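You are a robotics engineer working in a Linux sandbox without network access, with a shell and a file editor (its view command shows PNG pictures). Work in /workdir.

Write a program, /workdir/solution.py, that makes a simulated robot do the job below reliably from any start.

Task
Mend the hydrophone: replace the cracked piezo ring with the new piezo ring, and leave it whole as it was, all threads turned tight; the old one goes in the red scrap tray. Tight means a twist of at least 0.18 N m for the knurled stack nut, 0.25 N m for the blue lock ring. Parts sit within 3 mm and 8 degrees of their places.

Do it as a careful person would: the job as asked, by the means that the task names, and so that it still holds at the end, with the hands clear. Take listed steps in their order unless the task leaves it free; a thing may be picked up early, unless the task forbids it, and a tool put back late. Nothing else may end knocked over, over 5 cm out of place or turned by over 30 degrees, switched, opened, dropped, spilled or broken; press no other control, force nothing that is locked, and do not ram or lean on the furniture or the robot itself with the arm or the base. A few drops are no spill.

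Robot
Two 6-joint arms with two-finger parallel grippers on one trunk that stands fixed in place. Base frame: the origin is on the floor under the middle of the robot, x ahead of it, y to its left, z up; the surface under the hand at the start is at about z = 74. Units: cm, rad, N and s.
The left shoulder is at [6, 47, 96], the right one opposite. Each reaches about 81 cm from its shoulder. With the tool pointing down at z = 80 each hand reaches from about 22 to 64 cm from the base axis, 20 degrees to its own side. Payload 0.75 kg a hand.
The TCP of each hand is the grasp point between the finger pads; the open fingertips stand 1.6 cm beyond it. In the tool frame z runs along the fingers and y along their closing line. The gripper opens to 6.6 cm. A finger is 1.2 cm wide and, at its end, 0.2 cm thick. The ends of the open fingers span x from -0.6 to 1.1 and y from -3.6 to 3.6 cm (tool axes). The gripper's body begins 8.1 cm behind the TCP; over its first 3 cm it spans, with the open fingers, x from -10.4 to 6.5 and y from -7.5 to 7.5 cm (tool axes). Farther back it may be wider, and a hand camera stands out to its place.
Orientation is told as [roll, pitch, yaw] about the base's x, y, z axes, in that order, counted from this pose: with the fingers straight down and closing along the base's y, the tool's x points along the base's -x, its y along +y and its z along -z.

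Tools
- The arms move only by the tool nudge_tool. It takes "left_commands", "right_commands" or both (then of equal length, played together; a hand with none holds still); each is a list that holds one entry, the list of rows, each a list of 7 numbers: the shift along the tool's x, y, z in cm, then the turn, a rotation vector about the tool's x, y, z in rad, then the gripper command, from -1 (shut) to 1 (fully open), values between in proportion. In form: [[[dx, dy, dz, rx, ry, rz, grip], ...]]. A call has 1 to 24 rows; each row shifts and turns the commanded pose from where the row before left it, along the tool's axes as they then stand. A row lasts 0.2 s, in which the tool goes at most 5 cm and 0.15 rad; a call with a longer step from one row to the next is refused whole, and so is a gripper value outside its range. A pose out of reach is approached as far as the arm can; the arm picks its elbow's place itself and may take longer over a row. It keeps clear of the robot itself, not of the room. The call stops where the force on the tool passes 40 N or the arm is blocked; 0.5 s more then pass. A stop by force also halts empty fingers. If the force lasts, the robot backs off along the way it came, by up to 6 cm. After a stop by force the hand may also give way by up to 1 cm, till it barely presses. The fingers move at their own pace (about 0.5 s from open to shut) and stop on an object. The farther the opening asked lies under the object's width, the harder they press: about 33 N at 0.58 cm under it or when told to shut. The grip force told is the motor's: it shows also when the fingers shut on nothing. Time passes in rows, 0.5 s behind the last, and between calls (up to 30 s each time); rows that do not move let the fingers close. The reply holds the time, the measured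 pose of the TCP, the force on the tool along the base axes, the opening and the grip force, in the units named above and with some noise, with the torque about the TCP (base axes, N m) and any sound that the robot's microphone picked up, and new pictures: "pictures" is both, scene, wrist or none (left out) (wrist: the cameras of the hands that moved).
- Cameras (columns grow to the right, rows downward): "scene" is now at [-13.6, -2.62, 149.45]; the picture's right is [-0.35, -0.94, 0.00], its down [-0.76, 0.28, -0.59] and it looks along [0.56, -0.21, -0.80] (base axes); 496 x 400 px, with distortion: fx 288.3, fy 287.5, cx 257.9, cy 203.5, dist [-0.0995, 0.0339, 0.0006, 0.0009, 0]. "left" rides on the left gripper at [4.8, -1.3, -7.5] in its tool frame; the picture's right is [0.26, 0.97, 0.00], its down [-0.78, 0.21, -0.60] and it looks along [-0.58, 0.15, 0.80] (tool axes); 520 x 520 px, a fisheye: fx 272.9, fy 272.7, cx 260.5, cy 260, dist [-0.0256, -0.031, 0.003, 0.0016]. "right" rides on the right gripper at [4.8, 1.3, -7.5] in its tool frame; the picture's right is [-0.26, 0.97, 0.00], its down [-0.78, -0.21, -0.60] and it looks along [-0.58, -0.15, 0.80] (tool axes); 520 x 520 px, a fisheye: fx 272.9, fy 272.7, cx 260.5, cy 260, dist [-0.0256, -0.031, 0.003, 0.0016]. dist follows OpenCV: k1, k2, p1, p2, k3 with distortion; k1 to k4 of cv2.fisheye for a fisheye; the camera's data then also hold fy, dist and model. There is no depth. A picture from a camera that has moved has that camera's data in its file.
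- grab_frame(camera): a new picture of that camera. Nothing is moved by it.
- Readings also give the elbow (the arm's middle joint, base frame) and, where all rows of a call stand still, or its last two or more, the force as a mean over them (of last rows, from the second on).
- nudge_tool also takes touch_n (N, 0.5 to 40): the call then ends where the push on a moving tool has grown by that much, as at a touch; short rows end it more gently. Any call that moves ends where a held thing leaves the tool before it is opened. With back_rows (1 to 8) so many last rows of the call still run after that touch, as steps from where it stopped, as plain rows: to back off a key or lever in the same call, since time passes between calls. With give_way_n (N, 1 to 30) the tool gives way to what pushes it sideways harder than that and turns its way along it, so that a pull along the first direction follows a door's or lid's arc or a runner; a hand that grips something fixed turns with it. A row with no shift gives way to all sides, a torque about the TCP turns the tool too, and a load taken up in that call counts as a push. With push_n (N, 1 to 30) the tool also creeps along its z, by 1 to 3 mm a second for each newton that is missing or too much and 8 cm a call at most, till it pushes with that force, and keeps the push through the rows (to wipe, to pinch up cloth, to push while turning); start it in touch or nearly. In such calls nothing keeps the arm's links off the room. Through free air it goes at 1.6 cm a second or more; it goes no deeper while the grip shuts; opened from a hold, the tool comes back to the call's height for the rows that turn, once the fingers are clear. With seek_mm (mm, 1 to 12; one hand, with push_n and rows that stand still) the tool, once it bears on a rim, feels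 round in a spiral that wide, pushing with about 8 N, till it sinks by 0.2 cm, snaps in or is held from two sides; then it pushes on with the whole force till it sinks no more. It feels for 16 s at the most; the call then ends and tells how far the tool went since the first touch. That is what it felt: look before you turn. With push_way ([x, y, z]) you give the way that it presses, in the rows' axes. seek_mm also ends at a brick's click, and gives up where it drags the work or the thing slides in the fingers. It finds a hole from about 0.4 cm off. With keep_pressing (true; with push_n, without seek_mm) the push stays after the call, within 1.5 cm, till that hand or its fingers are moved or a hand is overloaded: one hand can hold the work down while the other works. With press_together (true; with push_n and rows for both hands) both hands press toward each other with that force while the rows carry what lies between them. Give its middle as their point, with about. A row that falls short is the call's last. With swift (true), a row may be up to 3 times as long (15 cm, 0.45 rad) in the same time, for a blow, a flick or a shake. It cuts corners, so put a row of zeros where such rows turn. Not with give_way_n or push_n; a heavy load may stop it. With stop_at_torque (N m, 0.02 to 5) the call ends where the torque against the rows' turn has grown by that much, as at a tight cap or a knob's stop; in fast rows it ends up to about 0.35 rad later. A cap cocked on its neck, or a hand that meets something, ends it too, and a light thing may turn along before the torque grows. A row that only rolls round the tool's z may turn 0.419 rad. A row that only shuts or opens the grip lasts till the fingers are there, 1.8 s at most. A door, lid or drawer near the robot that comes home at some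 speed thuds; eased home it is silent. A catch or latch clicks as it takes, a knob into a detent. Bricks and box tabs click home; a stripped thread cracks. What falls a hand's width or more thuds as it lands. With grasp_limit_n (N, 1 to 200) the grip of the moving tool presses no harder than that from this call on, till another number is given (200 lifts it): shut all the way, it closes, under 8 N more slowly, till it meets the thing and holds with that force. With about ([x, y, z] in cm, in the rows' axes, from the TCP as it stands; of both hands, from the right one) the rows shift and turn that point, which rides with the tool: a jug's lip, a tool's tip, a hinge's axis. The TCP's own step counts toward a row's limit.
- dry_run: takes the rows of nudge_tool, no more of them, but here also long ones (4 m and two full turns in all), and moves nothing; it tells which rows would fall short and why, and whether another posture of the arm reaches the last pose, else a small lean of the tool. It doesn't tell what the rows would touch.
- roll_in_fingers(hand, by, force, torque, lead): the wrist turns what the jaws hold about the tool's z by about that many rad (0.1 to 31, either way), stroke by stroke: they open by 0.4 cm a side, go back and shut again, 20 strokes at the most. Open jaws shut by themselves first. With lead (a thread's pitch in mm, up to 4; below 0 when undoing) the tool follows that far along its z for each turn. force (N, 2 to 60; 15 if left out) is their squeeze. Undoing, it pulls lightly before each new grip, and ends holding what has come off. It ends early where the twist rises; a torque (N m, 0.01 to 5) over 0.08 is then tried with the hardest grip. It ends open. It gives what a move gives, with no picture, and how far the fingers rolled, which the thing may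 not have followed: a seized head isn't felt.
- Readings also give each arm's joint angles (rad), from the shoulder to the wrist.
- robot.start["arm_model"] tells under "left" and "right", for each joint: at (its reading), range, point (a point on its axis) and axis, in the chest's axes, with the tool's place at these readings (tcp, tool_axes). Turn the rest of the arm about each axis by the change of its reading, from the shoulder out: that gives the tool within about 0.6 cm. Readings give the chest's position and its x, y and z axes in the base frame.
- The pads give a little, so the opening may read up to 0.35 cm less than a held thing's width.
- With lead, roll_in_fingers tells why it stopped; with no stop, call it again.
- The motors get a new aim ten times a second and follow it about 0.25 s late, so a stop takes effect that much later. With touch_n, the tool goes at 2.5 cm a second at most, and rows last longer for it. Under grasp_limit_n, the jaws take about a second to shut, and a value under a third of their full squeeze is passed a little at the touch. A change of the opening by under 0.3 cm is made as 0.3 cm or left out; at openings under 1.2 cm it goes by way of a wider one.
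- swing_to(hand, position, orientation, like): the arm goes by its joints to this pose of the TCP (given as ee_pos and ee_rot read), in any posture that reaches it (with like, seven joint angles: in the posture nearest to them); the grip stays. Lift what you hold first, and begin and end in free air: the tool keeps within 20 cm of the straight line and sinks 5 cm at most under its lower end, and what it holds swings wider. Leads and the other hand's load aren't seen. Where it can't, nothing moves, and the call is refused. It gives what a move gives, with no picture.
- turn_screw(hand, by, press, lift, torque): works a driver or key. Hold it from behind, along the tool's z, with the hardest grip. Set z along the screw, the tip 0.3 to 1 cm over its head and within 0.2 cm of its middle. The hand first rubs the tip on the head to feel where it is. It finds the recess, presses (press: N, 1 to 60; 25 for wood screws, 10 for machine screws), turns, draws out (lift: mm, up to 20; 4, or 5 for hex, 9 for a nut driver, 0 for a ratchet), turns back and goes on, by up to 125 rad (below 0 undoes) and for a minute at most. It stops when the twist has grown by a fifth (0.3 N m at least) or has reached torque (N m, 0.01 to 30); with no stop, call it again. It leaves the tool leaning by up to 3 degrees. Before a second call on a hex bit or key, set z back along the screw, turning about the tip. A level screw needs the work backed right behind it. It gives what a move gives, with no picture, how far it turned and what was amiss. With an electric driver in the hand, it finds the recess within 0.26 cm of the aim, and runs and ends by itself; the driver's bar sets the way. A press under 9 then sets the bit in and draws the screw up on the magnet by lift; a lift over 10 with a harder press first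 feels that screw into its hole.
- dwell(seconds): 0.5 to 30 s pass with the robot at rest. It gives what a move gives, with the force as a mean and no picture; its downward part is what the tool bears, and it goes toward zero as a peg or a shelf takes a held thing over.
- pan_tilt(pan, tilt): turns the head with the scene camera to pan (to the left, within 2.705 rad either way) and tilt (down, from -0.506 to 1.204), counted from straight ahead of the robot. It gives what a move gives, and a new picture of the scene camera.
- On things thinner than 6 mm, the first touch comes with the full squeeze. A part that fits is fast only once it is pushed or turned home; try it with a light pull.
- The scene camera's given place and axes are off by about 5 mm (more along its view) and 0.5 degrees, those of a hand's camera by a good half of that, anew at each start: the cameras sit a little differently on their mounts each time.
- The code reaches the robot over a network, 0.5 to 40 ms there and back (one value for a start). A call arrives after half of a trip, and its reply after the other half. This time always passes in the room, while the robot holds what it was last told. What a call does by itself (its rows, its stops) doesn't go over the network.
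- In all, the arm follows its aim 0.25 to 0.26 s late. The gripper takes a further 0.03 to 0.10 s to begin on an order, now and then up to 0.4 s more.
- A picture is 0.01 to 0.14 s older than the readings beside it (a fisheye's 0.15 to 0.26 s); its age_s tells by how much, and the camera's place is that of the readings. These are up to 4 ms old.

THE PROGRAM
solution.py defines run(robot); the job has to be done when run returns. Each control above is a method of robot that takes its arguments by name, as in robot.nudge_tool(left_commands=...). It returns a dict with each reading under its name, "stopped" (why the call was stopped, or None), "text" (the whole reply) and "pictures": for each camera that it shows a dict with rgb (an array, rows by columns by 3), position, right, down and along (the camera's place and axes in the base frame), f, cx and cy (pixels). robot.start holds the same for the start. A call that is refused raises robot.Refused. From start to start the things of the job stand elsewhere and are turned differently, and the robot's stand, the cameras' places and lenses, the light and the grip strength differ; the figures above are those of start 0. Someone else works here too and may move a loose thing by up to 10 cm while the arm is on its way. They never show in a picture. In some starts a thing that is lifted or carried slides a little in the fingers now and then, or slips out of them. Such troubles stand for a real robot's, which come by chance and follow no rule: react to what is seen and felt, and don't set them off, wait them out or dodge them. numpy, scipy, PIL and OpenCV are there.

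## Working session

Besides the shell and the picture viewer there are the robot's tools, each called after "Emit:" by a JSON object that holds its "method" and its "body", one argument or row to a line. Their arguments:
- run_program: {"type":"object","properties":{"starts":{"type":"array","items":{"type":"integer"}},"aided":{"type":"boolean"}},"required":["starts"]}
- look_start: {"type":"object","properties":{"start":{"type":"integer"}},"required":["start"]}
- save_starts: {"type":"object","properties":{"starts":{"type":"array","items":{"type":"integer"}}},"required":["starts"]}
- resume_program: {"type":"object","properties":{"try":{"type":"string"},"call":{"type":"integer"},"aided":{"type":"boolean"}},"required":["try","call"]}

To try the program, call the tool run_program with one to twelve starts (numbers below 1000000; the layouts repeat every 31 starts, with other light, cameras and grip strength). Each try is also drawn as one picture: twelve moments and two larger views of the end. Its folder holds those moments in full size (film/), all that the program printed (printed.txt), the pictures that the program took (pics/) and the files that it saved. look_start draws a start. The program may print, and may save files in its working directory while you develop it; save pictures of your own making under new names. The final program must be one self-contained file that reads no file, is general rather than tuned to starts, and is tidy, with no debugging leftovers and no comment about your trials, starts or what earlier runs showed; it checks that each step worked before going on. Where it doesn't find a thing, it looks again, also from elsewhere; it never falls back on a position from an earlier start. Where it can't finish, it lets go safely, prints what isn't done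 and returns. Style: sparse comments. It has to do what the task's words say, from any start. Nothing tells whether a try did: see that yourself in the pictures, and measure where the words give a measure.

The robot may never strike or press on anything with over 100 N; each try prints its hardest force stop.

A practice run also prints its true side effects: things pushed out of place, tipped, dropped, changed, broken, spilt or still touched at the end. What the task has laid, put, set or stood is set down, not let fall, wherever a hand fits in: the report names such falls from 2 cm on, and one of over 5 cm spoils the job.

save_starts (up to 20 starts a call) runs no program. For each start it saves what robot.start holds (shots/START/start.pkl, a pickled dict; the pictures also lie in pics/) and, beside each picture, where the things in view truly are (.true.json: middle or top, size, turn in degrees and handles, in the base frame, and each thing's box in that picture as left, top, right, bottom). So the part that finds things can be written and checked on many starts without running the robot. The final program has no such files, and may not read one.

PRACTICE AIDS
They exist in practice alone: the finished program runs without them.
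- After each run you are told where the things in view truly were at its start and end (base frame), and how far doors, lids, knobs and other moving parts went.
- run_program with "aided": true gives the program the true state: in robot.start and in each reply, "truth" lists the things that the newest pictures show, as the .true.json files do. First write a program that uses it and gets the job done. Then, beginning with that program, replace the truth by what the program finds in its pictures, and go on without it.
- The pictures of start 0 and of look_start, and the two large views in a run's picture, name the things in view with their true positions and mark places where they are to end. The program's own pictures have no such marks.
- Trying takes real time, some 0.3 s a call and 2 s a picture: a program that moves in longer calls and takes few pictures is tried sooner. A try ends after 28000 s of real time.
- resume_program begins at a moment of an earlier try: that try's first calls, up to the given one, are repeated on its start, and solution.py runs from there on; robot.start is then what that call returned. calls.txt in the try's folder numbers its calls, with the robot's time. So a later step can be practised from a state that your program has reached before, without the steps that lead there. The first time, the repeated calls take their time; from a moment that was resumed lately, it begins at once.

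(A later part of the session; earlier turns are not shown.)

```bash
cd /workdir; cat src/j_job.py src/k_job.py
```

```text
HEAD_LOOKS = [(0., 0.93), (-0.3, 0.85), (0.2, 1.05)]
# Looks at the cage for calibration: height over it, turn of the hand, distance in front of it.
FIRST_LOOKS = [(7, 0, 0), (7, 1.2, 0), (11, 0.5, 4), (8, -0.5, 3), (6, -1.2, 0)]
ROUND_LOOKS = [(4.5, -2.7, 0), (4.5, -1.35, 0), (10, -0.4, 3), (4.5, 0, 0), (4.5, 1.35, 0), (4.5, 2.7, 0)]
# The same for the holder: height, turn, distance, lean.
SIDE_LOOKS = [(8, 0, 9, 0.55), (4, 0.3, 7, 0.7), (4, -0.3, 7, 0.6), (6, 0.1, 12, 0.9), (3, 0, 6, 0.77)]


class Bench:
    """Where things are, and how the arms get about between them."""

    def __init__(self, robot):
        self.link = Link(robot)
        self.arms = [Arm(self.link, side) for side in ('left', 'right')]
        self.stack, self.new = hydrophone(), piezo('new piezo ring', None)
        self.lying, self.lost = [], {}
        self.mat = self.tray = self.foot = self.gland = self.worker = self.holder = self.way = self.parallax = None
        self.holding = False

    def things(self, but=None):
        blocks = body_blocks(self.foot, self.gland, self.stack) + tray_walls(self.tray)
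        if self.holding:
            blocks += hand_blocks(*hold_pose(self.foot, self.way), 1.2)
        return blocks + [part.block() for part in self.lying if part is not but]

    def blocks(self, back=0., but=None):
        """All that is in the way. Where a part lies beside the mat, the kits evidently begin further out."""
        y = but.foot[1] if but else 0.
        mat = Mat(self.mat.front, min(self.mat.right, y + 1), max(self.mat.left, y + 0.5))
        return surroundings(mat, back) + self.things(but)

    def rise(self, arm):
        if arm.p[2] < CRUISE - 0.7:
            arm.follow(arm.ascent(CRUISE))

    def go_home(self, arm):
        arm.go(at((30, 40 * np.sign(arm.kin.shoulder[1])), TABLE + 28), tool(0), CRUISE)

    def go(self, arm, p, R, level=CRUISE, haste=1.):
        """The other arm makes way, unless it holds the hydrophone."""
        for other in self.arms:
            if other is not arm and not (self.holding and other is self.holder):
                self.go_home(other)
        arm.go(p, R, level, haste)

    def unhold(self):
        if self.holding:
            arm = self.holder
            self.go_home(self.worker)
            arm.relax()
            arm.open(HOLD_OPENING)
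            arm.shift(arm.p - 4.5 * arm.R[:, 2], step=1.5)
            self.holding = False
            self.go_home(arm)

    def nearest_arm(self, point):
        free = [arm for arm in self.arms if not (self.holding and arm is self.holder)]
        return min(free, key=lambda arm: gap(arm.kin.shoulder, point) + 25 * (not arm.sights))

    def look_at(self, point, height=17.):
        """A view of a place on the bench, from as nearly above it as an arm gets."""
        arm = self.nearest_arm(point)
        for lean in rad(np.arange(0, 61, 10)):
            R = tool(arm.facing(point), lean)
            p = at(point, TABLE) - height / np.cos(lean) * R[:, 2]
            path = np.linspace(at(arm.p, p[2]), p, 12)
            if self.holding and clearance(*hand_balls(path, R, OPENING), self.blocks()).min() < 1.5:
                continue
            if arm.reaches(p, R):
                self.rise(arm)
                arm.opening = OPENING
                self.go(arm, p, R, p[2] if self.holding else CRUISE)
                return arm.look()
        return None

    def circling(self):
        """Views down on the hydrophone from all round, the first from the holder's side."""
        arm = self.worker
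        for yaw in self.way + rad([0, 90, -90, 180]) if arm else ():
            p, R = self.foot + (WHOLE.top + 3) * UP - 2 * heading(yaw), tool(yaw)
            if arm.reaches(p, R):
                arm.opening = OPENING
                self.go(arm, p, R)
                yield arm.look()

    def searching(self, *hints):
        """Views of these places, then round the hydrophone, then of the whole mat."""
        places = [at((x, y), TABLE) for x in (38, 56) for y in np.linspace(self.mat.right + 9, self.mat.left - 9, 3)]
        if self.holding:
            yield from filter(None, map(self.look_at, hints))
            self.unhold()
        yield from filter(None, map(self.look_at, hints))
        yield from self.circling()
        yield from filter(None, map(self.look_at, sorted(places, key=lambda place: gap(place, hints[0]))))

    def survey(self):
        """The mat, the hydrophone and the tray, roughly, from the head; gives that view."""
        for arm in self.arms:
            self.go_home(arm)
        for pan, tilt in HEAD_LOOKS:
            view = View(self.link.call('pan_tilt', pan=pan, tilt=tilt)['pictures']['scene'])
            mat = find_mat(view)
            foot, tray = (find_cage(view, mat), find_tray(view, mat)) if mat else (None, None)
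            if foot is not None and tray:
                self.mat, self.foot, self.tray = mat, foot, tray
                return view
        raise Trouble('the hydrophone and the scrap tray are not both in sight')

    def see_tray(self):
        for view in self.searching(self.tray.middle, self.tray.middle):
            tray = find_tray(view, self.mat)
            if tray and gap(tray.middle, self.tray.middle) < 3.5:
                self.tray = tray
                return
            self.tray = tray or self.tray
        raise Trouble('the scrap tray is not in sight')

    def fits_at(self, view, part, places, toppled=False):
        """The fits of a part at these places that leave room for all else, the best first."""
        side, fits = 1.3 + part.height / 5, []
        for fit in filter(None, (locate(view, part.shape, place, side, 0.8) for place in places)):
            alike = part.height > 2 or marking(view, fit.foot + part.height * fit.axis) in (None, part.mark)
            if alike and abs(fit.foot[2] - TABLE) < 0.085 * norm(fit.foot - view.p):
                fits.append(Fit(at(standing(view, part.shape, fit, TABLE), TABLE), UP, fit.score))
        if toppled and part.shape is not CAGE and all(fit.score < 0.75 for fit in fits):
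            fits += filter(None, (locate_toppled(view, part.shape, place, side) for place in places))
        blocks = self.things(part)[1:] + [box(0, self.mat.front - 1.5, -70, 70, TABLE + 1)]
        fits = [fit for fit in fits if fit.score > 0.45 and clearance(part.middle(fit)[None], 0.8, blocks) > 0]
        return sorted(fits, key=lambda fit: -fit.score)

    def strays(self, view, part, beyond=0.):
        """Places in a view where a part may have got to."""
        return find_strays(view, self.mat, self.things(part), part is self.new, 2.4 if part.height < 2 else 5., beyond)

    def seek(self, part):
        """The fit of a part that has got away. One half hidden by the hydrophone has to do with a doubtful fit."""
        close, doubtful = [self.foot + (3.2 + part.radius) * heading(a) for a in np.arange(10) * TURN / 10], []
        distance = partial(gap, self.lost[part])
        for view in self.searching(self.lost[part]):
            beside = [place for place in self.strays(view, part, 8.) if not over_mat(self.mat, place, 0)]
            places = self.strays(view, part)[:8] + sorted(beside, key=distance)[:3]
            fits = self.fits_at(view, part, places + (close if gap(view.p, self.foot) < 15 else []), toppled=True)
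            doubtful += [fit for fit in fits if fit.axis[2] > 0.7 and over_mat(self.mat, fit.foot, 0)]
            for fit in sorted(fits, key=lambda fit: distance(fit.foot) / 100 - fit.score)[:2]:
                closer = self.look_at(part.middle(fit), 15.)
                found = closer and self.fits_at(closer, part, [part.middle(fit)], toppled=True)
                if found and found[0].score > 0.65:
                    return found[0]
        if not doubtful:
            raise Trouble(f'the {part.name} is not in sight')
        return max(doubtful, key=lambda fit: fit.score)

    def notice_moved(self, view, load):
        """True if a lying part that should show in the view, past the hand's load, is found elsewhere in it."""
        for part in self.lying:
            foot, top = part.foot, part.foot + part.height * UP
            sight = np.linspace(top, view.p, 60)
            rim = top + part.radius * np.array([heading(a) for a in range(7)])
            if view.sees(rim).all() and norm(sight - load, axis=1).min() > 3.5:
                if clearance(sight, 0.7, self.things(part)) > 0 and not locate(view, part.shape, foot, 1., 0.8):
                    fits = self.fits_at(view, part, [p for p in self.strays(view, part) if gap(p, foot) < 15][:8])
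                    if fits and fits[0].score > 0.6 and gap(fits[0].foot, foot) > 1.5:
                        part.foot = fits[0].foot
                        return True
        return False

    def calibrate(self, arm, poses):
        """Look at the cage from these poses and fit the arm to what it saw; gives the hydrophone's foot, or None."""
        views, foot, before, arm.opening = [], None, arm.offset, OPENING
        for p, R in poses:
            self.go(arm, p, R)
            views.append(arm.look())
        if arm.mount_score < 0.8:
            fit_mount(arm, views)
        arm.sights.append([])
        for wide in (True, False, False):
            arm.sights[-1] = []
            for view in map(arm.posed, views):
                guess = find_cage(view, self.mat) if wide else foot
                fit = guess is not None and locate(view, WHOLE, guess, *((3, 1.6, 0.14) if wide else (0.8, 0.6, 0.04)))
                if fit:
                    arm.sights[-1].append((view.motors, (fit.foot + WHOLE.top * fit.axis - view.p) @ view.R))
            if len(arm.sights[-1]) < 3:
                break
            foot, misses = fit_joints(arm)
            if not wide and (misses < 2).sum() >= max(4, len(views) - 1):
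                return foot, [arm.posed(view) for view in views]
        arm.sights.pop()
        arm.offset = before
        return None, views

    def top_poses(self, arm, looks):
        facing = arm.facing(self.foot)
        for height, turn, distance in looks:
            p, R = self.foot + (WHOLE.top + height) * UP - distance * heading(facing + turn), tool(facing + turn)
            nearer = (p - back * heading(facing) for back in range(40))
            yield next(p for p in nearer if arm.reaches(p, R)), R

    def calibrate_from_above(self, arm, looks):
        for _ in range(3):
            foot, views = self.calibrate(arm, self.top_poses(arm, looks))
            if foot is not None:
                self.foot = foot
                return views
            tray = self.tray
            self.survey()
            self.tray = tray
        raise Trouble('the hydrophone could not be measured')

    def side_poses(self):
        poses = [(self.foot + (WHOLE.top + height) * UP - distance * heading(self.way + turn),
                  flipped(self.way + turn, lean)) for height, turn, distance, lean in SIDE_LOOKS]
        return [(p, R) for p, R in poses
                if self.holder.reaches(p, R) and clearance(*hand_balls(p, R, OPENING), self.blocks()) > 2]

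    def see_hydrophone(self, view):
        """Renew the place of the hydrophone, whatever is left on it, from a view."""
        tall = self.stack and self.stack[-1].height > 2
        shape, seat = (self.stack[-1].shape, self.stack[-1].seat) if tall else (flange(self.stack), 0.)
        fit = locate(view, shape, self.foot + seat * UP, 2.5, 0.5)
        if not fit or fit.score < 0.45:
            raise Trouble('the hydrophone is not where it was')
        self.foot = at(standing(view, shape, fit, TABLE + seat), TABLE)

    def see_gland(self):
        """The way that the cable gland points, or None."""
        for view in self.circling():
            self.see_hydrophone(view)
            gland = find_gland([view], self.foot)
            if gland is not None:
                return gland
        return None

    def calibrate_holder(self):
        """Fit the holder to looks from above and from its side, and turn its frame into line with the worker's."""
        arm = self.holder
        if not arm.sights:
            self.calibrate(arm, self.top_poses(arm, FIRST_LOOKS))
        foot = self.calibrate(arm, self.side_poses())[0]
        if foot is None or gap(foot, self.foot) > 4.5:
            raise Trouble('the holding hand could not measure the hydrophone')
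        turn = arm.facing(self.foot) - arm.facing(foot)
        arm.offset[0] += turn * arm.kin.axes[0][2]
        self.parallax = arm.kin.shoulder + rotation(turn * UP) @ (foot - arm.kin.shoulder) - self.foot

    def find_all(self):
        scene = self.survey()
        hints = find_strays(scene, self.mat, body_blocks(self.foot) + [tray_block(self.tray)], True)
        self.calibrate_from_above(self.nearest_arm(self.foot), FIRST_LOOKS)
        self.see_tray()
        for view in self.searching(*hints[:3], self.foot):
            places = find_strays(view, self.mat, body_blocks(self.foot) + [tray_block(self.tray)], True)[:5]
            fits = self.fits_at(view, self.new, [place for place in places if gap(place, view.p) < 45])
            if fits:
                self.new.foot, self.lying = fits[0].foot, [self.new]
                return
        raise Trouble('the new piezo ring is not in sight')


GLAND_WIDTHS = (0.98, 1.7)
BODY_WIDTHS = (4.6, 5.5)
# Ways to take a toppled part: heading toward its top (1) or its foot (-1), and the leans to pick it up and put it down.
CAP_TIPS = [(-1, 50, -40), (1, -45, 45), *[(way, lean, lean) for lean in (0, 20, -20, 40, -40) for way in (-1, 1)]]
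DISC_TIPS = [(way, *leans) for leans in ((15, -35), (0, 45), (-20, 30), (30, -20), (45, -5)) for way in (-1, 1)]


class Handling(Bench):
    """Moving the whole hydrophone and loose parts."""

    def __init__(self, robot):
        super().__init__(robot)
        self.plan = self.origin = self.first_gland = self.held = None

    def take_body(self, arm, R):
        """Take the hydrophone by its lock ring or its bare body; gives the way from its foot to the fingertips."""
        whole = self.stack and self.stack[-1].shape is CAGE
        level, widths = (RING_THREAD.level, RING_THREAD.widths) if whole else (3.5, BODY_WIDTHS)
        arm.opening = OPENING
        self.go(arm, self.foot + (WHOLE.top + 3.5) * UP, R)
        self.see_hydrophone(arm.look())
        p = self.foot + level * UP + 0.3 * R[:, 2] * [1, 1, 0]
        arm.settle(p + 8.5 * UP, R, 0.4)
        arm.shift(p + 1.5 * UP, R, 2.)
        arm.settle(p, R, 0.3, tries=3)
        if not arm.grip(200, *widths):
            raise Trouble('the hydrophone could not be gripped')
        return p - self.foot

    def let_body_go(self, arm, hold):
        self.foot = at(arm.p - hold, TABLE)
        arm.relax()
        arm.open()
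        self.rise(arm)

    def drag(self, arm, route):
        blocks = surroundings(self.mat, max(p[0] for p in route) + 5)
        points = [at(p, TABLE + RING_THREAD.level) for p in route]
        choices = [tool(arm.facing(route[1]) + swing, lean) for lean in LEANS for swing in rad([0, 20, -20, 40, -40])]
< truncated lines 301-313 >
...foot + hold, yaw, by, 0.13))
        self.let_body_go(arm, hold)

    def choose_station(self):
        while True:
            self.plan = make_plan(self.arms, self.mat, self.foot, self.tray, self.new.foot)
            self.worker, self.holder, self.way = self.plan.worker, self.plan.holder, self.plan.heading
            if self.plan.mover.sights:
                break
            self.calibrate_from_above(self.plan.mover, FIRST_LOOKS)
        self.origin = self.foot if self.origin is None else self.origin
        for part, spot in zip([*self.stack[::-1], self.new], self.plan.spots):
            part.spot = spot

    def align(self, gland, shift, turn):
        """Slide and turn the hydrophone till it stands as planned, within this shift and turn."""
        station, wanted = self.plan.station, self.plan.heading + np.pi
        for _ in range(4):
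            if gap(self.foot, station) > shift:
                self.drag(self.worker, np.linspace(self.foot, station, 3))
            elif gland is not None and abs(wrap(wanted - gland)) > turn:
                self.swivel(wrap(wanted - gland))
            else:
                break
            gland, shift = self.see_gland(), max(shift, 1.7)
        if gland is None or abs(wrap(wanted - gland)) > turn + 0.06 or gap(self.foot, station) > shift + 0.3:
            raise Trouble('the hydrophone does not stand as planned')
        self.gland, self.way = gland, wrap(gland + np.pi)

    def bring_to_station(self):
        """Slide the hydrophone to where both hands reach it, with its cable gland toward the holder."""
        arm = self.worker
        if gap(self.foot, self.plan.station) > 0.7:
            self.drag(self.plan.mover, self.plan.route)
        looks = ROUND_LOOKS if arm.sights else FIRST_LOOKS[1:] + ROUND_LOOKS
        gland = find_gland(self.calibrate_from_above(arm, looks), self.foot)
        self.first_gland = gland if self.first_gland is None else self.first_gland
        self.align(gland, 1.3, 0.09)
        self.calibrate_holder()

    def stage(self, part, room):
        """Bring a part over if the working hand could not get it while the other one holds the hydrophone."""
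        holder = hand_blocks(*hold_pose(self.foot, self.way), HOLD_OPENING)
        blocks = self.blocks(part.foot[0] + 3, part) + holder
        if best_pose(self.worker, part.foot + part.grip, 0., blocks, part.opening)[0] < room:
            self.carry(part)

    def put_back(self):
        """Return the hydrophone to where it stood."""
        if abs(wrap(self.first_gland - self.gland)) > 0.25:
            self.swivel(wrap(self.first_gland - self.gland))
            self.gland = self.first_gland
        route = drag_route(self.plan.mover, self.foot, self.origin, [tray_block(self.tray)], 0.3)
        if route and gap(self.foot, self.origin) > 2:
            self.drag(self.plan.mover, route)

    def in_the_way(self, part):
        """True if a part lies where the hydrophone or the holding hand belongs."""
        station = self.plan.station
        if gap(self.foot, station) > 2.2 and gap(part.foot, station) < 4.2 + part.radius:
            return True
        return clearance(*hand_balls(*hold_pose(self.foot, self.way), HOLD_OPENING), [part.block()]) < 1

    def hold(self):
        """Pinch the cable gland, so that the body can neither turn nor lift."""
        if self.holder.width < GLAND_WIDTHS[0]:
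            self.unhold()
        for _ in range(4):
            if self.holding:
                return
            for part in self.lying[:]:
                if self.in_the_way(part):
                    self.carry(part)
            self.align(self.see_gland(), 2.2, 0.25)
            self.pinch()
        if not self.holding:
            raise Trouble('the cable gland could not be gripped')

    def pinch(self):
        arm, foot = self.holder, self.foot + self.parallax
        p, R = hold_pose(foot, self.way)
        arm.opening = HOLD_OPENING
        self.go(arm, p - 4.5 * R[:, 2], R)
        for slack in (0.3, 0.35, 0.5):
            arm.settle(p - 2 * R[:, 2], R, 0.2)
            arm.settle(p, R, 0.25, tries=3)
            if norm(arm.p - p) < slack:
                self.holding = arm.grip(200, *GLAND_WIDTHS)
                break
        arm.least_width = -1.
        arm.relax()
        if not self.holding:
            arm.open(HOLD_OPENING)
            arm.shift(p - 4.5 * R[:, 2], R)

    def close_on(self, arm, part, p, R, top):
        """Come down past a level and shut the fingers at p; true if they then hold the part."""
        within = np.array([0.22, 0.22, 0.1 + 0.1 * min(part.height, 2)])
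        for slack in (1, 1.3, 1.8):
            if slack > 1 or arm.p[2] > top:
                arm.settle(at(p, top + 0.6), R, 0.35, 2.5, tries=3)
            arm.settle(p, R, within, tries=3)
            if norm((arm.p - p) / within) < slack:
                break
        else:
            raise Trouble(f'the fingers do not come to rest at the {part.name}')
        if not arm.grip(part.force, part.width - 0.3, part.width + 0.3):
            arm.open(part.opening)
            return False
        part.hang, self.held = (part.foot - arm.p) @ arm.R * [1, 0, 1], (arm, part)
        return True

    def grasp(self, arm, part, R):
        """Shut the fingers on a part that has just been seen."""
        p = part.foot + part.grip + 0.4 * R[:, 2] * [1, 1, 0]
        return self.close_on(arm, part, p, R, part.foot[2] + part.height)

    def let_go(self):
        arm, part = self.held
        arm.open(part.opening)
        self.held = None

    def pick(self, arm, part, R):
        """Take a lying part; false if it was not where it was thought to be."""
        arm.opening = part.opening
        for side in (2.2, 1.):
            self.go(arm, part.foot + (part.height + 3.5) * UP, R)
            view = arm.look()
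            fit = locate(view, part.shape, part.foot, side, 0.8)
            if not fit:
                self.regain(part, part.foot)
                return False
            off, part.foot = norm(fit.foot - part.foot), standing(view, part.shape, fit, TABLE, 0.3)
            if off < 1.2:
                break
        self.notice_moved(view, part.foot)
        room = clearance(*hand_balls(part.foot + part.grip, R, part.opening), self.things(part))
        if room < -0.3 or not self.grasp(arm, part, R):
            return False
        self.lying.remove(part)
        return True

    def bring(self, foot, R):
        """Take the held part over everything else to where its foot is at this point."""
        arm, part = self.held
        self.go(arm, foot - R @ part.hang, R, CRUISE - 0.5 - part.hang @ R[2], 0.6 if part.height > 2 else 1.)

    def lay(self, spot, R):
        arm, part = self.held
        p = spot - R @ part.hang
        self.bring(spot + (1.5 + part.skirt) * UP, R)
        arm.settle(p + (1.5 + part.skirt) * UP, R, 0.5)
        arm.shift(p - 0.3 * UP, R, 0.6)
        part.foot = at(arm.p + arm.R @ part.hang, spot[2])
        arm.relax()
        self.let_go()
        self.lying.append(part)
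        self.rise(arm)

    def free_spot(self, part, room=1.3):
        """The part's own spot, or the nearest place that will do if something has got there."""
        blocks = self.blocks(but=part) + [tray_block(self.tray)] + hand_blocks(*hold_pose(self.foot, self.way), 1.2)
        blocks += [post(self.plan.station, 4.2, TABLE + 1)]
        places = part.spot + np.array([(x, y, 0) for x in range(-30, 31, 2) for y in range(-30, 31, 2)])
        places = places[over_mat(self.mat, places, 2) & (clearance(places[:, None], part.radius, blocks) > room)
                        & (norm((places - self.worker.kin.shoulder)[:, :2], axis=1) < 56.5)]
        for place in sorted(places, key=lambda place: gap(place, part.spot)):
            if best_pose(self.worker, place + part.grip, 0., blocks, part.opening)[0] > 0.3:
                return place
        raise Trouble(f'there is no room for the {part.name}')

    def passage(self, part, *points):
        """An arm and its orientations to take a part between points, or (None, None)."""
        arms = [self.worker] if self.holding else [self.worker, self.holder]
        blocks = self.blocks(max(p[0] + (8 if p[2] > TABLE else 3) for p in points), part)
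        return best_poses(arms, [p + part.grip for p in points], blocks, part.opening)

    def relay(self, part, spot):
        """A free place from which the other arm can take the part on."""
        places = np.array([at((x, y), TABLE) for x in np.arange(26, 52, 3.) for y in np.arange(-18, 19, 3.)])
        blocks = self.blocks(but=part) + [tray_block(self.tray)]
        places = places[over_mat(self.mat, places, 4) & (clearance(places[:, None], 3, blocks) > 1.5)]
        for place in sorted(places, key=lambda p: max(gap(p, arm.kin.shoulder) for arm in self.arms))[:40]:
            if self.passage(part, part.foot, place)[0] and self.passage(part, place, spot)[0]:
                return place
        raise Trouble(f'the {part.name} cannot be handed over')

    def make_room(self, part):
        """Take away the tall thing that keeps the hands from a part."""
        for other in sorted(self.lying, key=lambda other: gap(other.foot, part.foot)):
            if other is not part and other.height > 2 and gap(other.foot, part.foot) < gap(self.foot, part.foot):
                self.carry(other, self.free_spot(other, 3.5))
                return
        if gap(self.foot, part.foot) > 12:
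            raise Trouble(f'the {part.name} is out of reach')
        goals = self.foot + 4 * np.array([heading(bearing(self.foot - part.foot) + a) for a in np.linspace(-1, 1, 9)])
        blocks = [tray_block(self.tray)] + [other.block() for other in self.lying]
        self.drag(self.worker, np.linspace(self.foot, goals[np.argmax(clearance(goals[:, None], 4.2, blocks))], 3))

    def carry(self, part, spot=None):
        """Take a lying part to a spot, or else to a free one, by whichever arms get there."""
        for _ in range(8):
            goal = end = self.free_spot(part) if spot is None else spot
            arm, poses = self.passage(part, part.foot, goal)
            if not arm and self.holding:
                self.unhold()
                continue
            if not arm and not self.passage(part, part.foot)[0]:
                self.make_room(part)
                continue
            if not arm:
                goal = self.relay(part, end)
                arm, poses = self.passage(part, part.foot, goal)
            if self.pick(arm, part, poses[0]):
                self.lay(goal, poses[1])
                if goal is end:
                    return
        raise Trouble(f'the {part.name} could not be moved')

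    def tipping(self, part, axis):
        """An arm, a spot and two orientations that set a toppled part right, or lay it where that can be done."""
        def fits(place, yaw, lean):
            R = tool(yaw, rad(lean))
            p = at(place, TABLE + part.radius) + 0.6 * R[:, 2]
            return clearance(*hand_balls(p, R, part.opening), blocks) > 0 and arm.reaches(p, R, CRUISE + 3)

        blocks = self.blocks(part.foot[0] + 5, part)
        spots = np.array([at((x, y), TABLE) for x in np.arange(30, 52, 3.) for y in np.arange(-40, 30, 3.)])
        spots = spots[over_mat(self.mat, spots, 6)]
        room = np.minimum(clearance(spots[:, None], 0, blocks + [tray_block(self.tray)]), 9)
        for (way, first, last), arm in product(CAP_TIPS if part.height > 2 else DISC_TIPS, (self.worker, self.holder)):
            if fits(part.foot, bearing(way * axis), first):
                merit = room - 0.3 * np.abs(norm((spots - arm.kin.shoulder)[:, :2], axis=1) - 50)
                for spot, swing in product(spots[np.argsort(-merit)[:12]], rad([50, -50, 130, -130, 90, -90])):
                    yaw = arm.facing(spot) + swing
                    if fits(spot, yaw, last) and (first != last or fits(spot, yaw + (way > 0) * np.pi, CAP_TIPS[0][1])):
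                        return arm, spot, tool(bearing(way * axis), rad(first)), tool(yaw, rad(last))
        return None, None, None, None

    def set_right(self, part, axis):
        """Take a toppled part across its middle and tip it; false if no hand gets at it."""
        arm, spot, R, tipped = self.tipping(part, axis)
        if not arm:
            return False
        arm.opening = part.opening
        self.go(arm, part.foot + (2 * part.radius + 3) * UP, R)
        fit = locate_toppled(arm.look(), part.shape, part.foot, 1.8)
        if fit:
            part.foot = part.middle(fit)
            if self.close_on(arm, part, part.foot + part.radius * UP + 0.6 * R[:, 2], R, TABLE + 2 * part.radius):
                self.lying.remove(part)
                axis = tipped @ (axis @ R)
                lowest = part.radius * norm(axis[:2]) + part.height / 2 * abs(axis[2])
                part.hang += part.radius * R[2] - lowest * tipped[2]
                self.lay(spot, tipped)
        return True

    def lose(self, part, place):
        self.stack, self.lying = ([other for other in parts if other is not part] for parts in (self.stack, self.lying))
        self.lost[part], part.askew = place, False

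    def regain(self, part, place):
        """Find a part that has got away from a place, and set it right if it lies on its side."""
        for _ in range(6):
            self.lose(part, place)
            fit = self.seek(part)
            del self.lost[part]
            self.lying.append(part)
            if fit.axis[2] > 0.7:
                part.foot = fit.foot
                return
            part.foot = part.middle(fit)
            self.unhold()
            if not self.set_right(part, unit(fit.axis * [1, 1, 0])):
                self.make_room(part)
            place = part.foot
        raise Trouble(f'the {part.name} lies on its side')

    def park(self, part):
        """Lay down the part that the upright working hand holds."""
        for _ in range(3):
            spot = self.free_spot(part)
            R = best_pose(self.worker, spot + part.grip, 0., self.blocks(), part.opening)[1]
            if not self.lying:
                break
            self.bring(at(spot, CRUISE - 0.5), R)
            if not self.notice_moved(self.worker.look(), self.worker.p + R @ (part.hang + part.height / 2 * DOWN[2])):
                break
        self.lay(spot, R)

    def fetch(self, part):
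        """Take a lying part in the upright working hand."""
        for _ in range(5):
            if not self.holding:
                self.stage(part, 0.1)
            self.hold()
            R = best_pose(self.worker, part.foot + part.grip, 0., self.blocks(but=part), part.opening)[1]
            if R is None:
                self.carry(part)
            elif self.pick(self.worker, part, R):
                return
        raise Trouble(f'the {part.name} could not be picked up')
```

```bash
cd /workdir; cat src/l_job.py src/m_job.py src/n_main.py
```

```text
class Turning(Handling):
    """Working the threads of the nut and the lock ring."""

    def __init__(self, robot):
        super().__init__(robot)
        self.idle_twists = [0.15]

    @property
    def square(self):
        """The yaw at which the working hand is clear of the holding one at any height."""
        ahead = self.worker.facing(self.foot)
        return ahead + wrap(self.way + np.pi - ahead)

    @property
    def yaw(self):
        ahead = self.worker.facing(self.foot)
        return ahead + wrap(bearing(-self.worker.R[:, 0]) - ahead)

    def window(self, thread):
        middle, half = (self.square, 0.55) if thread is RING_THREAD else (self.worker.facing(self.foot), 2.5)
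        return middle - half, middle + half

    def turn(self, part, way, **options):
        """Follow a way whose last stretch turns the part; true if it is stopped."""
        reply = self.worker.follow(way, may_stop='stop_at_torque' in options, **options)
        if self.holder.width < GLAND_WIDTHS[0]:
            raise Trouble('the cable gland slipped out of the holding hand')
        if not part.thread.widths[0] < self.worker.width < part.thread.widths[1]:
            raise Trouble(f'the {part.name} slipped while it was turned')
        return bool(reply['stopped'])

    def stroke(self, part, first, last, step, **options):
        """Take hold of a threaded part with the hand at one yaw and turn it to another; true if it is stopped."""
        arm, thread, yaw = self.worker, part.thread, self.yaw
        p = self.foot + (thread.level + thread.pitch * np.clip(part.undone, 0, thread.turns)) * UP
        arm.opening, arm.least_width = min(OPENING, thread.widths[1] + 1.2), -1.
        if arm.p[2] > p[2] + 1:
            arm.settle(p + (2 if thread is RING_THREAD else 1.2) * UP, tool(yaw), 0.3, 2.)
            arm.settle(p, tool(yaw), 0.3, tries=3)
        starting = last < first and part.undone > thread.turns - 0.6
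        back = arm.orbit(p, yaw, first - yaw, 0.42)
        forth = arm.orbit(p - 0.4 * starting * UP, first, last - first, step, thread.pitch * (last - first) / TURN,
                          back[-1])
        if thread is RING_THREAD and not options and norm(arm.p - p) < 0.45:
            stopped = self.turn(part, [*back, back[-1], 0., *forth], swift=True, grasp_limit_n=200)
        else:
            arm.follow(back, swift=True)
            arm.settle(p, tool(first), np.array([0.25, 0.25, 0.25 if part.undone > 2 else 0.17]), tries=3)
            if not arm.grip(200, *thread.widths):
                raise Trouble(f'the {part.name} could not be gripped to turn it')
            stopped = self.turn(part, forth, swift=step > 0.14, **options)
        part.undone += (self.yaw - first) / TURN
        return stopped

    def unscrew(self, part, turns):
        first, last = self.window(part.thread)
        count = int(np.ceil(turns * TURN / (last - first)))
        for _ in range(count):
            self.stroke(part, last - turns * TURN / count, last, 0.13 if part.undone < 0.1 else 0.38)

    def twist(self, part):
        """Turn the gripped part on by little steps; true if it takes its twist on top of the wrist's friction."""
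        arm, twists = self.worker, []
        p, yaw = arm.p, self.yaw
        for by in 0.03 * np.arange(1, 15):
            self.turn(part, arm.line(p, tool(yaw - by), 1.))
            twists = [*twists[-1:], arm.twist - np.median(self.idle_twists)]
            if len(twists) > 1 and min(twists) > part.thread.twist + 0.1 or by > 0.15 and max(twists) < 0.07:
                break
        part.undone += (self.yaw - yaw) / TURN
        return np.mean(twists) > part.thread.twist + 0.03

    def tighten(self, part):
        """Run the thread down till it is tight. One that is tight far too soon, or never, is askew."""
        last, first = self.window(part.thread)
        stops = 0
        while part.undone > -1.5 and stops < 4:
            near = part.undone < (first - last) / TURN + 0.2
            if not self.stroke(part, first, last, 0.13 if near else 0.33, stop_at_torque=0.1):
                self.idle_twists.append(self.worker.twist)
            elif not self.twist(part):
                stops += 1
            elif part.undone > 1.3:
                break
            else:
                part.undone = 0.
                self.worker.open(min(OPENING, part.thread.widths[1] + 1.2))
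                return
        part.undone, part.askew = 0., True
        raise Trouble(f'the {part.name} does not get tight where it should')


AIM = np.array([0.12, 0.12, 0.3])


class Assembly(Turning):
    """Taking the hydrophone apart and putting it together again."""

    def see_top(self, part):
        """Look at the hydrophone from above; true if the part sits on top of it."""
        arm, level = self.worker, TABLE + part.seat
        arm.opening = max(arm.opening, part.opening)
        for height, turn in ((2.5, 0), (4, 0.5), (3, -0.5)):
            p = self.foot + (max(STUD_TOP, part.seat + part.height) + height) * UP
            self.go(arm, p, tool(self.square + turn))
            view = arm.look()
            fit = locate(view, part.shape, at(self.foot, level), 1.5 if turn else 1., 0.8 if part.thread else 0.4)
            loose = part.undone or part.askew
            if fit and -0.9 < fit.foot[2] - level < (1.1 if loose else 0.9):
                part.foot = standing(view, part.shape, fit, level, 0.45 if loose or part.height > 2 else 1.)
                self.foot = at(part.foot, TABLE)
                return True
        return False

    def on_top(self, part):
        """True if a part sits on top of the hydrophone. A tall one is seen there; discs look alike, and are felt."""
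        if part.height > 2:
            return self.see_top(part)
        arm, R = self.worker, tool(self.square)
        arm.opening = OPENING
        self.go(arm, self.foot + (STUD_TOP + 3) * UP, R)
        if not self.holding:
            self.see_hydrophone(arm.look())
        arm.opening, part.foot = part.opening, self.foot + part.seat * UP
        felt = self.close_on(arm, part, part.foot + 0.6 * part.height * UP, R, TABLE + STUD_TOP + 0.7)
        if felt:
            self.let_go()
        self.rise(arm)
        return felt

    def comes_up(self, pull):
        """Pull on what is gripped, by aiming that far above it; true if it gives."""
        arm, p = self.worker, self.worker.p
        reply = arm.shift(p + pull * UP, step=0.4)
        if arm.p[2] - p[2] > 0.45 * pull or reply.get('heard') == 'pop':
            return True
        arm.relax()
        return False

    def lift_clear(self, part):
        arm, top = self.worker, TABLE + (CAP_TOP if part.shape is CAGE else STUD_TOP)
        level = max(top + 1 + part.skirt + part.hang[2], arm.p[2] + 0.5)
        arm.shift(at(self.foot, level) - arm.R @ part.hang * [1, 1, 0], step=0.8)

    def take_off(self, part):
        if part not in self.stack:
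            return
        self.hold()
        arm = self.worker
        if not self.see_top(part):
            raise Trouble(f'the {part.name} is not in sight')
        if part.thread:
            self.unscrew(part, max(0.7, part.thread.turns + 0.35 - part.undone))
        if part.thread is NUT_THREAD:
            part.hang, self.held = part.grip, (arm, part)
        else:
            if part.thread:
                arm.open()
                arm.shift(self.foot + (WHOLE.top - 1) * UP, tool(self.square))
            if not self.grasp(arm, part, tool(self.square)):
                raise Trouble(f'the {part.name} could not be gripped')
        if not any(map(self.comes_up, (2., 2.7, 3.3) if part.shape is CAP else (1.3,))):
            raise Trouble(f'the {part.name} does not come off')
        self.stack.remove(part)
        part.askew = False
        self.lift_clear(part)
        self.park(part)

    def find_cracked(self):
        """The cracked ring is the darker of the two, seen from the side by both hands."""
        arm, rings, contrast = self.worker, (self.stack[0], self.stack[2]), 0.
        self.hold()
        if not self.see_top(self.stack[-1]):
            raise Trouble('the stack is not in sight')
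        self.go(arm, self.foot + (STUD_TOP + 2.5) * UP - 3.5 * heading(self.square), tool(self.square))
        for view, foot in ((arm.look(), self.foot), (self.holder.look(), self.foot + self.parallax)):
            side = foot + 1.42 * np.array([heading(bearing(view.p - foot) + a) for a in np.linspace(-0.8, 0.8, 17)])
            X = np.array([side + (ring.seat + 0.6) * UP for ring in rings])
            seen = view.sees(X).all(0)
            if seen.sum() > 5:
                lower, upper = np.median(view.sample(view.image, view.project(X[:, seen])).mean(-1), 1)
                contrast += np.log((lower + 5) / (upper + 5))
        if abs(contrast) < 0.15:
            raise Trouble('the two piezo rings look alike')
        return rings[int(contrast > 0)]

    def line_up(self, part):
        """See the held part beside the hydrophone's top; gives that top and the pose that sets the part upright."""
        arm, tall = self.worker, part.height > 2
        shape, seat = (self.stack[-1].shape, self.stack[-1].seat) if tall else (flange(self.stack), 0.)
        level = max(STUD_TOP, seat + shape.top)
        inward = np.sign(self.square - arm.facing(self.foot))
        for turn in np.arange(0.45 * tall, 1.5, 0.3):
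            yaw = self.window(part.thread)[1] if part.thread is NUT_THREAD else self.square + inward * turn
            beside = self.foot + (level + 1.8 + part.skirt) * UP + (part.radius + 1.8) * heading(yaw)
            if arm.reaches(at(beside, CRUISE) + part.grip, tool(yaw)):
                break
        self.bring(beside, tool(yaw))
        view, axis = arm.look(), UP
        foot = arm.p + arm.R @ part.hang
        held = locate(view, part.shape, foot, 0.6, 0.4, 0.12)
        base = locate(view, shape, self.foot + seat * UP, 0.8, 0.3)
        if held:
            lean = held.axis - UP
            axis = unit(UP + lean * max(0, 1 - 0.1 / (part.height * norm(lean) + 1e-6)))
            foot = standing(view, part.shape, held, foot[2], 0.35) + part.height * (UP - axis)
            part.hang = (foot - arm.p) @ arm.R
        if base:
            self.foot = at(standing(view, shape, base, TABLE + seat), TABLE)
        return self.foot + level * UP, upright(axis).T @ arm.R

    def wiggle(self, p, R, radius):
        """Bear down at p while spiralling outward, so that a hole that was just missed is found."""
        arm, p = self.worker, p - 0.2 * UP
        way = arm.line(p, R, 0.3)
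        for r in radius * np.sqrt(np.linspace(0, 1, int(300 * radius ** 2))[1:]):
            way += arm.line(p + r * heading(r * TURN / 0.11), R, 1., way[-1])
        arm.follow(arm.pressing(way, 3.5))

    def lower(self, part, top, R):
        """Let the held part down from the hydrophone's top; gives how far above its seat it ends."""
        arm, stride = self.worker, 0.7
        seated = at(top, TABLE + part.seat) - R @ part.hang
        above = top[2] + part.skirt - TABLE - part.seat
        arm.settle(seated + (above + 0.5) * UP, R, AIM, tries=3)
        while above > 0.3:
            aim = max(above - stride, -0.5)
            arm.shift(seated + aim * UP, R, 0.4)
            above, stride = arm.p[2] - seated[2], 1.3
            if above > max(aim + 0.45, 0.3):
                self.wiggle(seated + above * UP, R, 0.3)
                if arm.p[2] - seated[2] > above - 0.25:
                    break
                seated, above = at(arm.p, seated[2]), arm.p[2] - seated[2]
        return arm.p[2] - seated[2]

    def press_home(self):
        """Push what is gripped down firmly; true if it then stands a light pull."""
        arm = self.worker
        for force in (27, 33):
            p, R = arm.p, arm.R
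            for depth in np.arange(1.6, 5, 0.6):
                if arm.shift(p - depth * UP, R, 0.5, may_stop=True)['stopped'] or arm.push > force:
                    break
            arm.shift(arm.p, R, 1.)
            if not self.comes_up(0.5):
                return True
        return False

    def start_nut(self, part, top, R):
        """Find the stud with the nut and give it its first stroke; true if it then stands a pull."""
        arm = self.worker
        last, first = self.window(part.thread)
        p = top - R @ part.hang
        arm.settle(p + 0.5 * UP, R, 0.75 * AIM)
        self.wiggle(p - 0.1 * UP, R, 0.27)
        way = arm.orbit(at((p + arm.p) / 2, arm.p[2] - 0.15), first, last - first, 0.25, -0.08)
        self.turn(part, arm.pressing(way, 2), swift=True, stop_at_torque=0.15)
        part.undone += (self.yaw - first) / TURN
        return not self.comes_up(1.1)

    def set_on(self, part):
        """Fetch a part and seat it, or start it on its thread."""
        self.fetch(part)
        for _ in range(4):
            top, R = self.line_up(part)
            part.undone = part.thread.turns if part.thread else 0.
            if part.thread is NUT_THREAD:
                seated = self.start_nut(part, top, R)
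            elif part.shape is CAP:
                seated = self.lower(part, top, R) < 1 and self.press_home()
            else:
                seated = self.lower(part, top, R) < 0.45
            if seated:
                self.stack.append(part)
                self.let_go()
                return
            self.lift_clear(part)
        raise Trouble(f'the {part.name} does not go on')

    def put_on(self, part):
        if part.askew:
            self.take_off(part)
        if part not in self.stack:
            self.set_on(part)
        else:
            self.hold()
            if not self.on_top(part):
                self.lose(part, self.foot)
                raise Trouble(f'the {part.name} has fallen off')
            self.see_top(part)
        if part.thread:
            self.tighten(part)
        if not self.see_top(part) and not self.on_top(part):
            raise Trouble(f'the {part.name} does not sit in its place')

    def tray_spot(self, part):
        """The middle of the tray's floor, or the nearest point in the tray that a hand gets to."""
        shifts = [np.array([x, y, z]) for z in (0, 0.6, 1.2) for x in (0, -1.5, 1.5, -3, 3) for y in (0, -1.5, 1.5)]
        for shift in sorted(shifts, key=lambda shift: norm(shift * [1, 1, 4])):
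            spot = self.tray.middle + TRAY_FLOOR * UP + rotation(self.tray.angle * UP) @ shift
            if self.passage(part, spot)[0]:
                return spot
        raise Trouble('the scrap tray is out of reach')

    def scrap(self, part):
        self.see_tray()
        part.opening = part.width + 1.2
        self.carry(part, self.tray_spot(part))
        part.foot[2] = TABLE + TRAY_FLOOR
        view = self.look_at(part.foot)
        tray, fit = find_tray(view, self.mat) or self.tray, locate(view, part.shape, part.foot, 2., 0.8)
        if not fit or clearance(at(fit.foot, TABLE)[None], 0, [tray_block(tray)]) > 0:
            raise Trouble(f'the {part.name} does not lie in the tray')


class Job(Assembly):
    """The steps in their order, each tried again if it fails."""

    def __init__(self, robot):
        super().__init__(robot)
        self.parts, self.cracked = self.stack[:], None
        self.undone = ['the new piezo ring is not fitted', 'the hydrophone is not closed and tight',
                       'the cracked ring is not in the scrap tray']

    def set_up(self):
        self.unhold()
        self.lying, self.gland = [], None
        self.find_all()
        self.choose_station()
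        self.bring_to_station()
        self.stage(self.new, 1.2)
        self.hold()

    def free_hands(self):
        """Lay down what is carried and lift the hands clear; gives a part that has slipped out, and where."""
        arm, part = self.held or (None, None)
        place = arm and arm.p
        if part and part not in self.stack and arm.width > part.width - 0.6:
            if gap(arm.p, self.foot) < 1.5 and not self.comes_up(1.3):
                self.stack.append(part)
                part.askew = not part.thread
            else:
                arm.shift(arm.p + max(0.5, CRUISE - arm.p[2] - part.hang @ arm.R[2]) * UP, step=1.)
                self.park(part) if arm is self.worker else self.lay(part.foot, arm.R)
            part = None
        self.held = None
        for arm in self.arms:
            if not (self.holding and arm is self.holder):
                arm.relax()
                arm.open(min(OPENING, max(arm.opening, arm.width + 1.7)))
                self.rise(arm)
        return part, place

    def fell_back(self, part):
        """True if a lost part has come down on the hydrophone, where it is then taken to sit askew."""
        tall = part.height > 2
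        if tall or part.seat and abs(part.seat - stack_top(self.stack)) < 0.1:
            part.askew = gap(self.lost[part], self.foot) < (3 if tall else 10)
            part.askew = part.askew and self.on_top(part)
        return part.askew

    def recover(self, trouble):
        """Empty the hands, let the hydrophone stand up straight, and find what has been dropped."""
        part, place = self.free_hands()
        if not isinstance(trouble, Dropped):
            self.unhold()
        if part:
            self.lose(part, place)
        for part in list(self.lost):
            if self.fell_back(part):
                del self.lost[part]
                self.stack.append(part)
            else:
                self.regain(part, self.lost[part])

    def attempt(self, step, *arguments):
        last = None
        for _ in range(6):
            try:
                if last:
                    print(f'Trying again: {last}.')
                    self.recover(last)
                return step(*arguments)
            except Trouble as trouble:
                last = trouble
        raise last

    def open_up(self):
        for part in self.parts[:-3:-1]:
            self.attempt(self.take_off, part)
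        self.cracked = self.attempt(self.find_cracked)
        self.new.seat, self.cracked.mark = self.cracked.seat, 'cracks'
        for part in self.stack[self.stack.index(self.cracked):][::-1]:
            self.attempt(self.take_off, part)

    def close_up(self):
        self.attempt(self.put_on, self.new)
        self.undone.pop(0)
        for part in self.parts[self.parts.index(self.cracked) + 1:]:
            self.attempt(self.put_on, part)
        self.undone.pop(0)

    def clear_away(self):
        self.attempt(self.unhold)
        try:
            self.attempt(self.scrap, self.cracked)
            self.undone.pop(0)
        finally:
            self.attempt(self.put_back)

    def withdraw(self):
        for step in (self.free_hands, self.unhold, *(partial(self.go_home, arm) for arm in self.arms)):
            try:
                step()
            except Trouble as trouble:
                print(f'While letting go: {trouble}.')


def run(robot):
    job = Job(robot)
    try:
        job.attempt(job.set_up)
        job.open_up()
        job.close_up()
        job.clear_away()
    except Exception as trouble:
        print(f'Stopped: {trouble}.')
    job.withdraw()
    print('Not done: ' + '; '.join(job.undone) + '.' if job.undone else 'The hydrophone is mended.')
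```

```bash
cd /workdir; cat /tmp/q.py; python3 /tmp/q.py 042_start37 643 725 l | cut -c1-200
```

```text
import sys; sys.path.insert(0,'/workdir/dev')
from lib import *
L=load(sys.argv[1]); side=sys.argv[4] if len(sys.argv)>4 else 'right'
for i in range(int(sys.argv[2]),int(sys.argv[3])):
    n,k,r=L[i]
    if side+'_ee_pos' not in r: continue
    p,R=readpose(r,side); c=[x for x in k if 'commands' in x]
    print(i,c and (c[0][0],len(k[c[0]][0])),(p+R@PAD).round(2),'z',R[:,2].round(2),'F',r[side+'_wrist_force'],'w',r[side+'_grip_width'],str(r['stopped'])[:40] if r['stopped'] else '',[(t['name'][-8:],t['centre'],t['tilt']) for t in r.get('truth',[]) if 'centre' in t and gap(t['centre'],p)<4])
```

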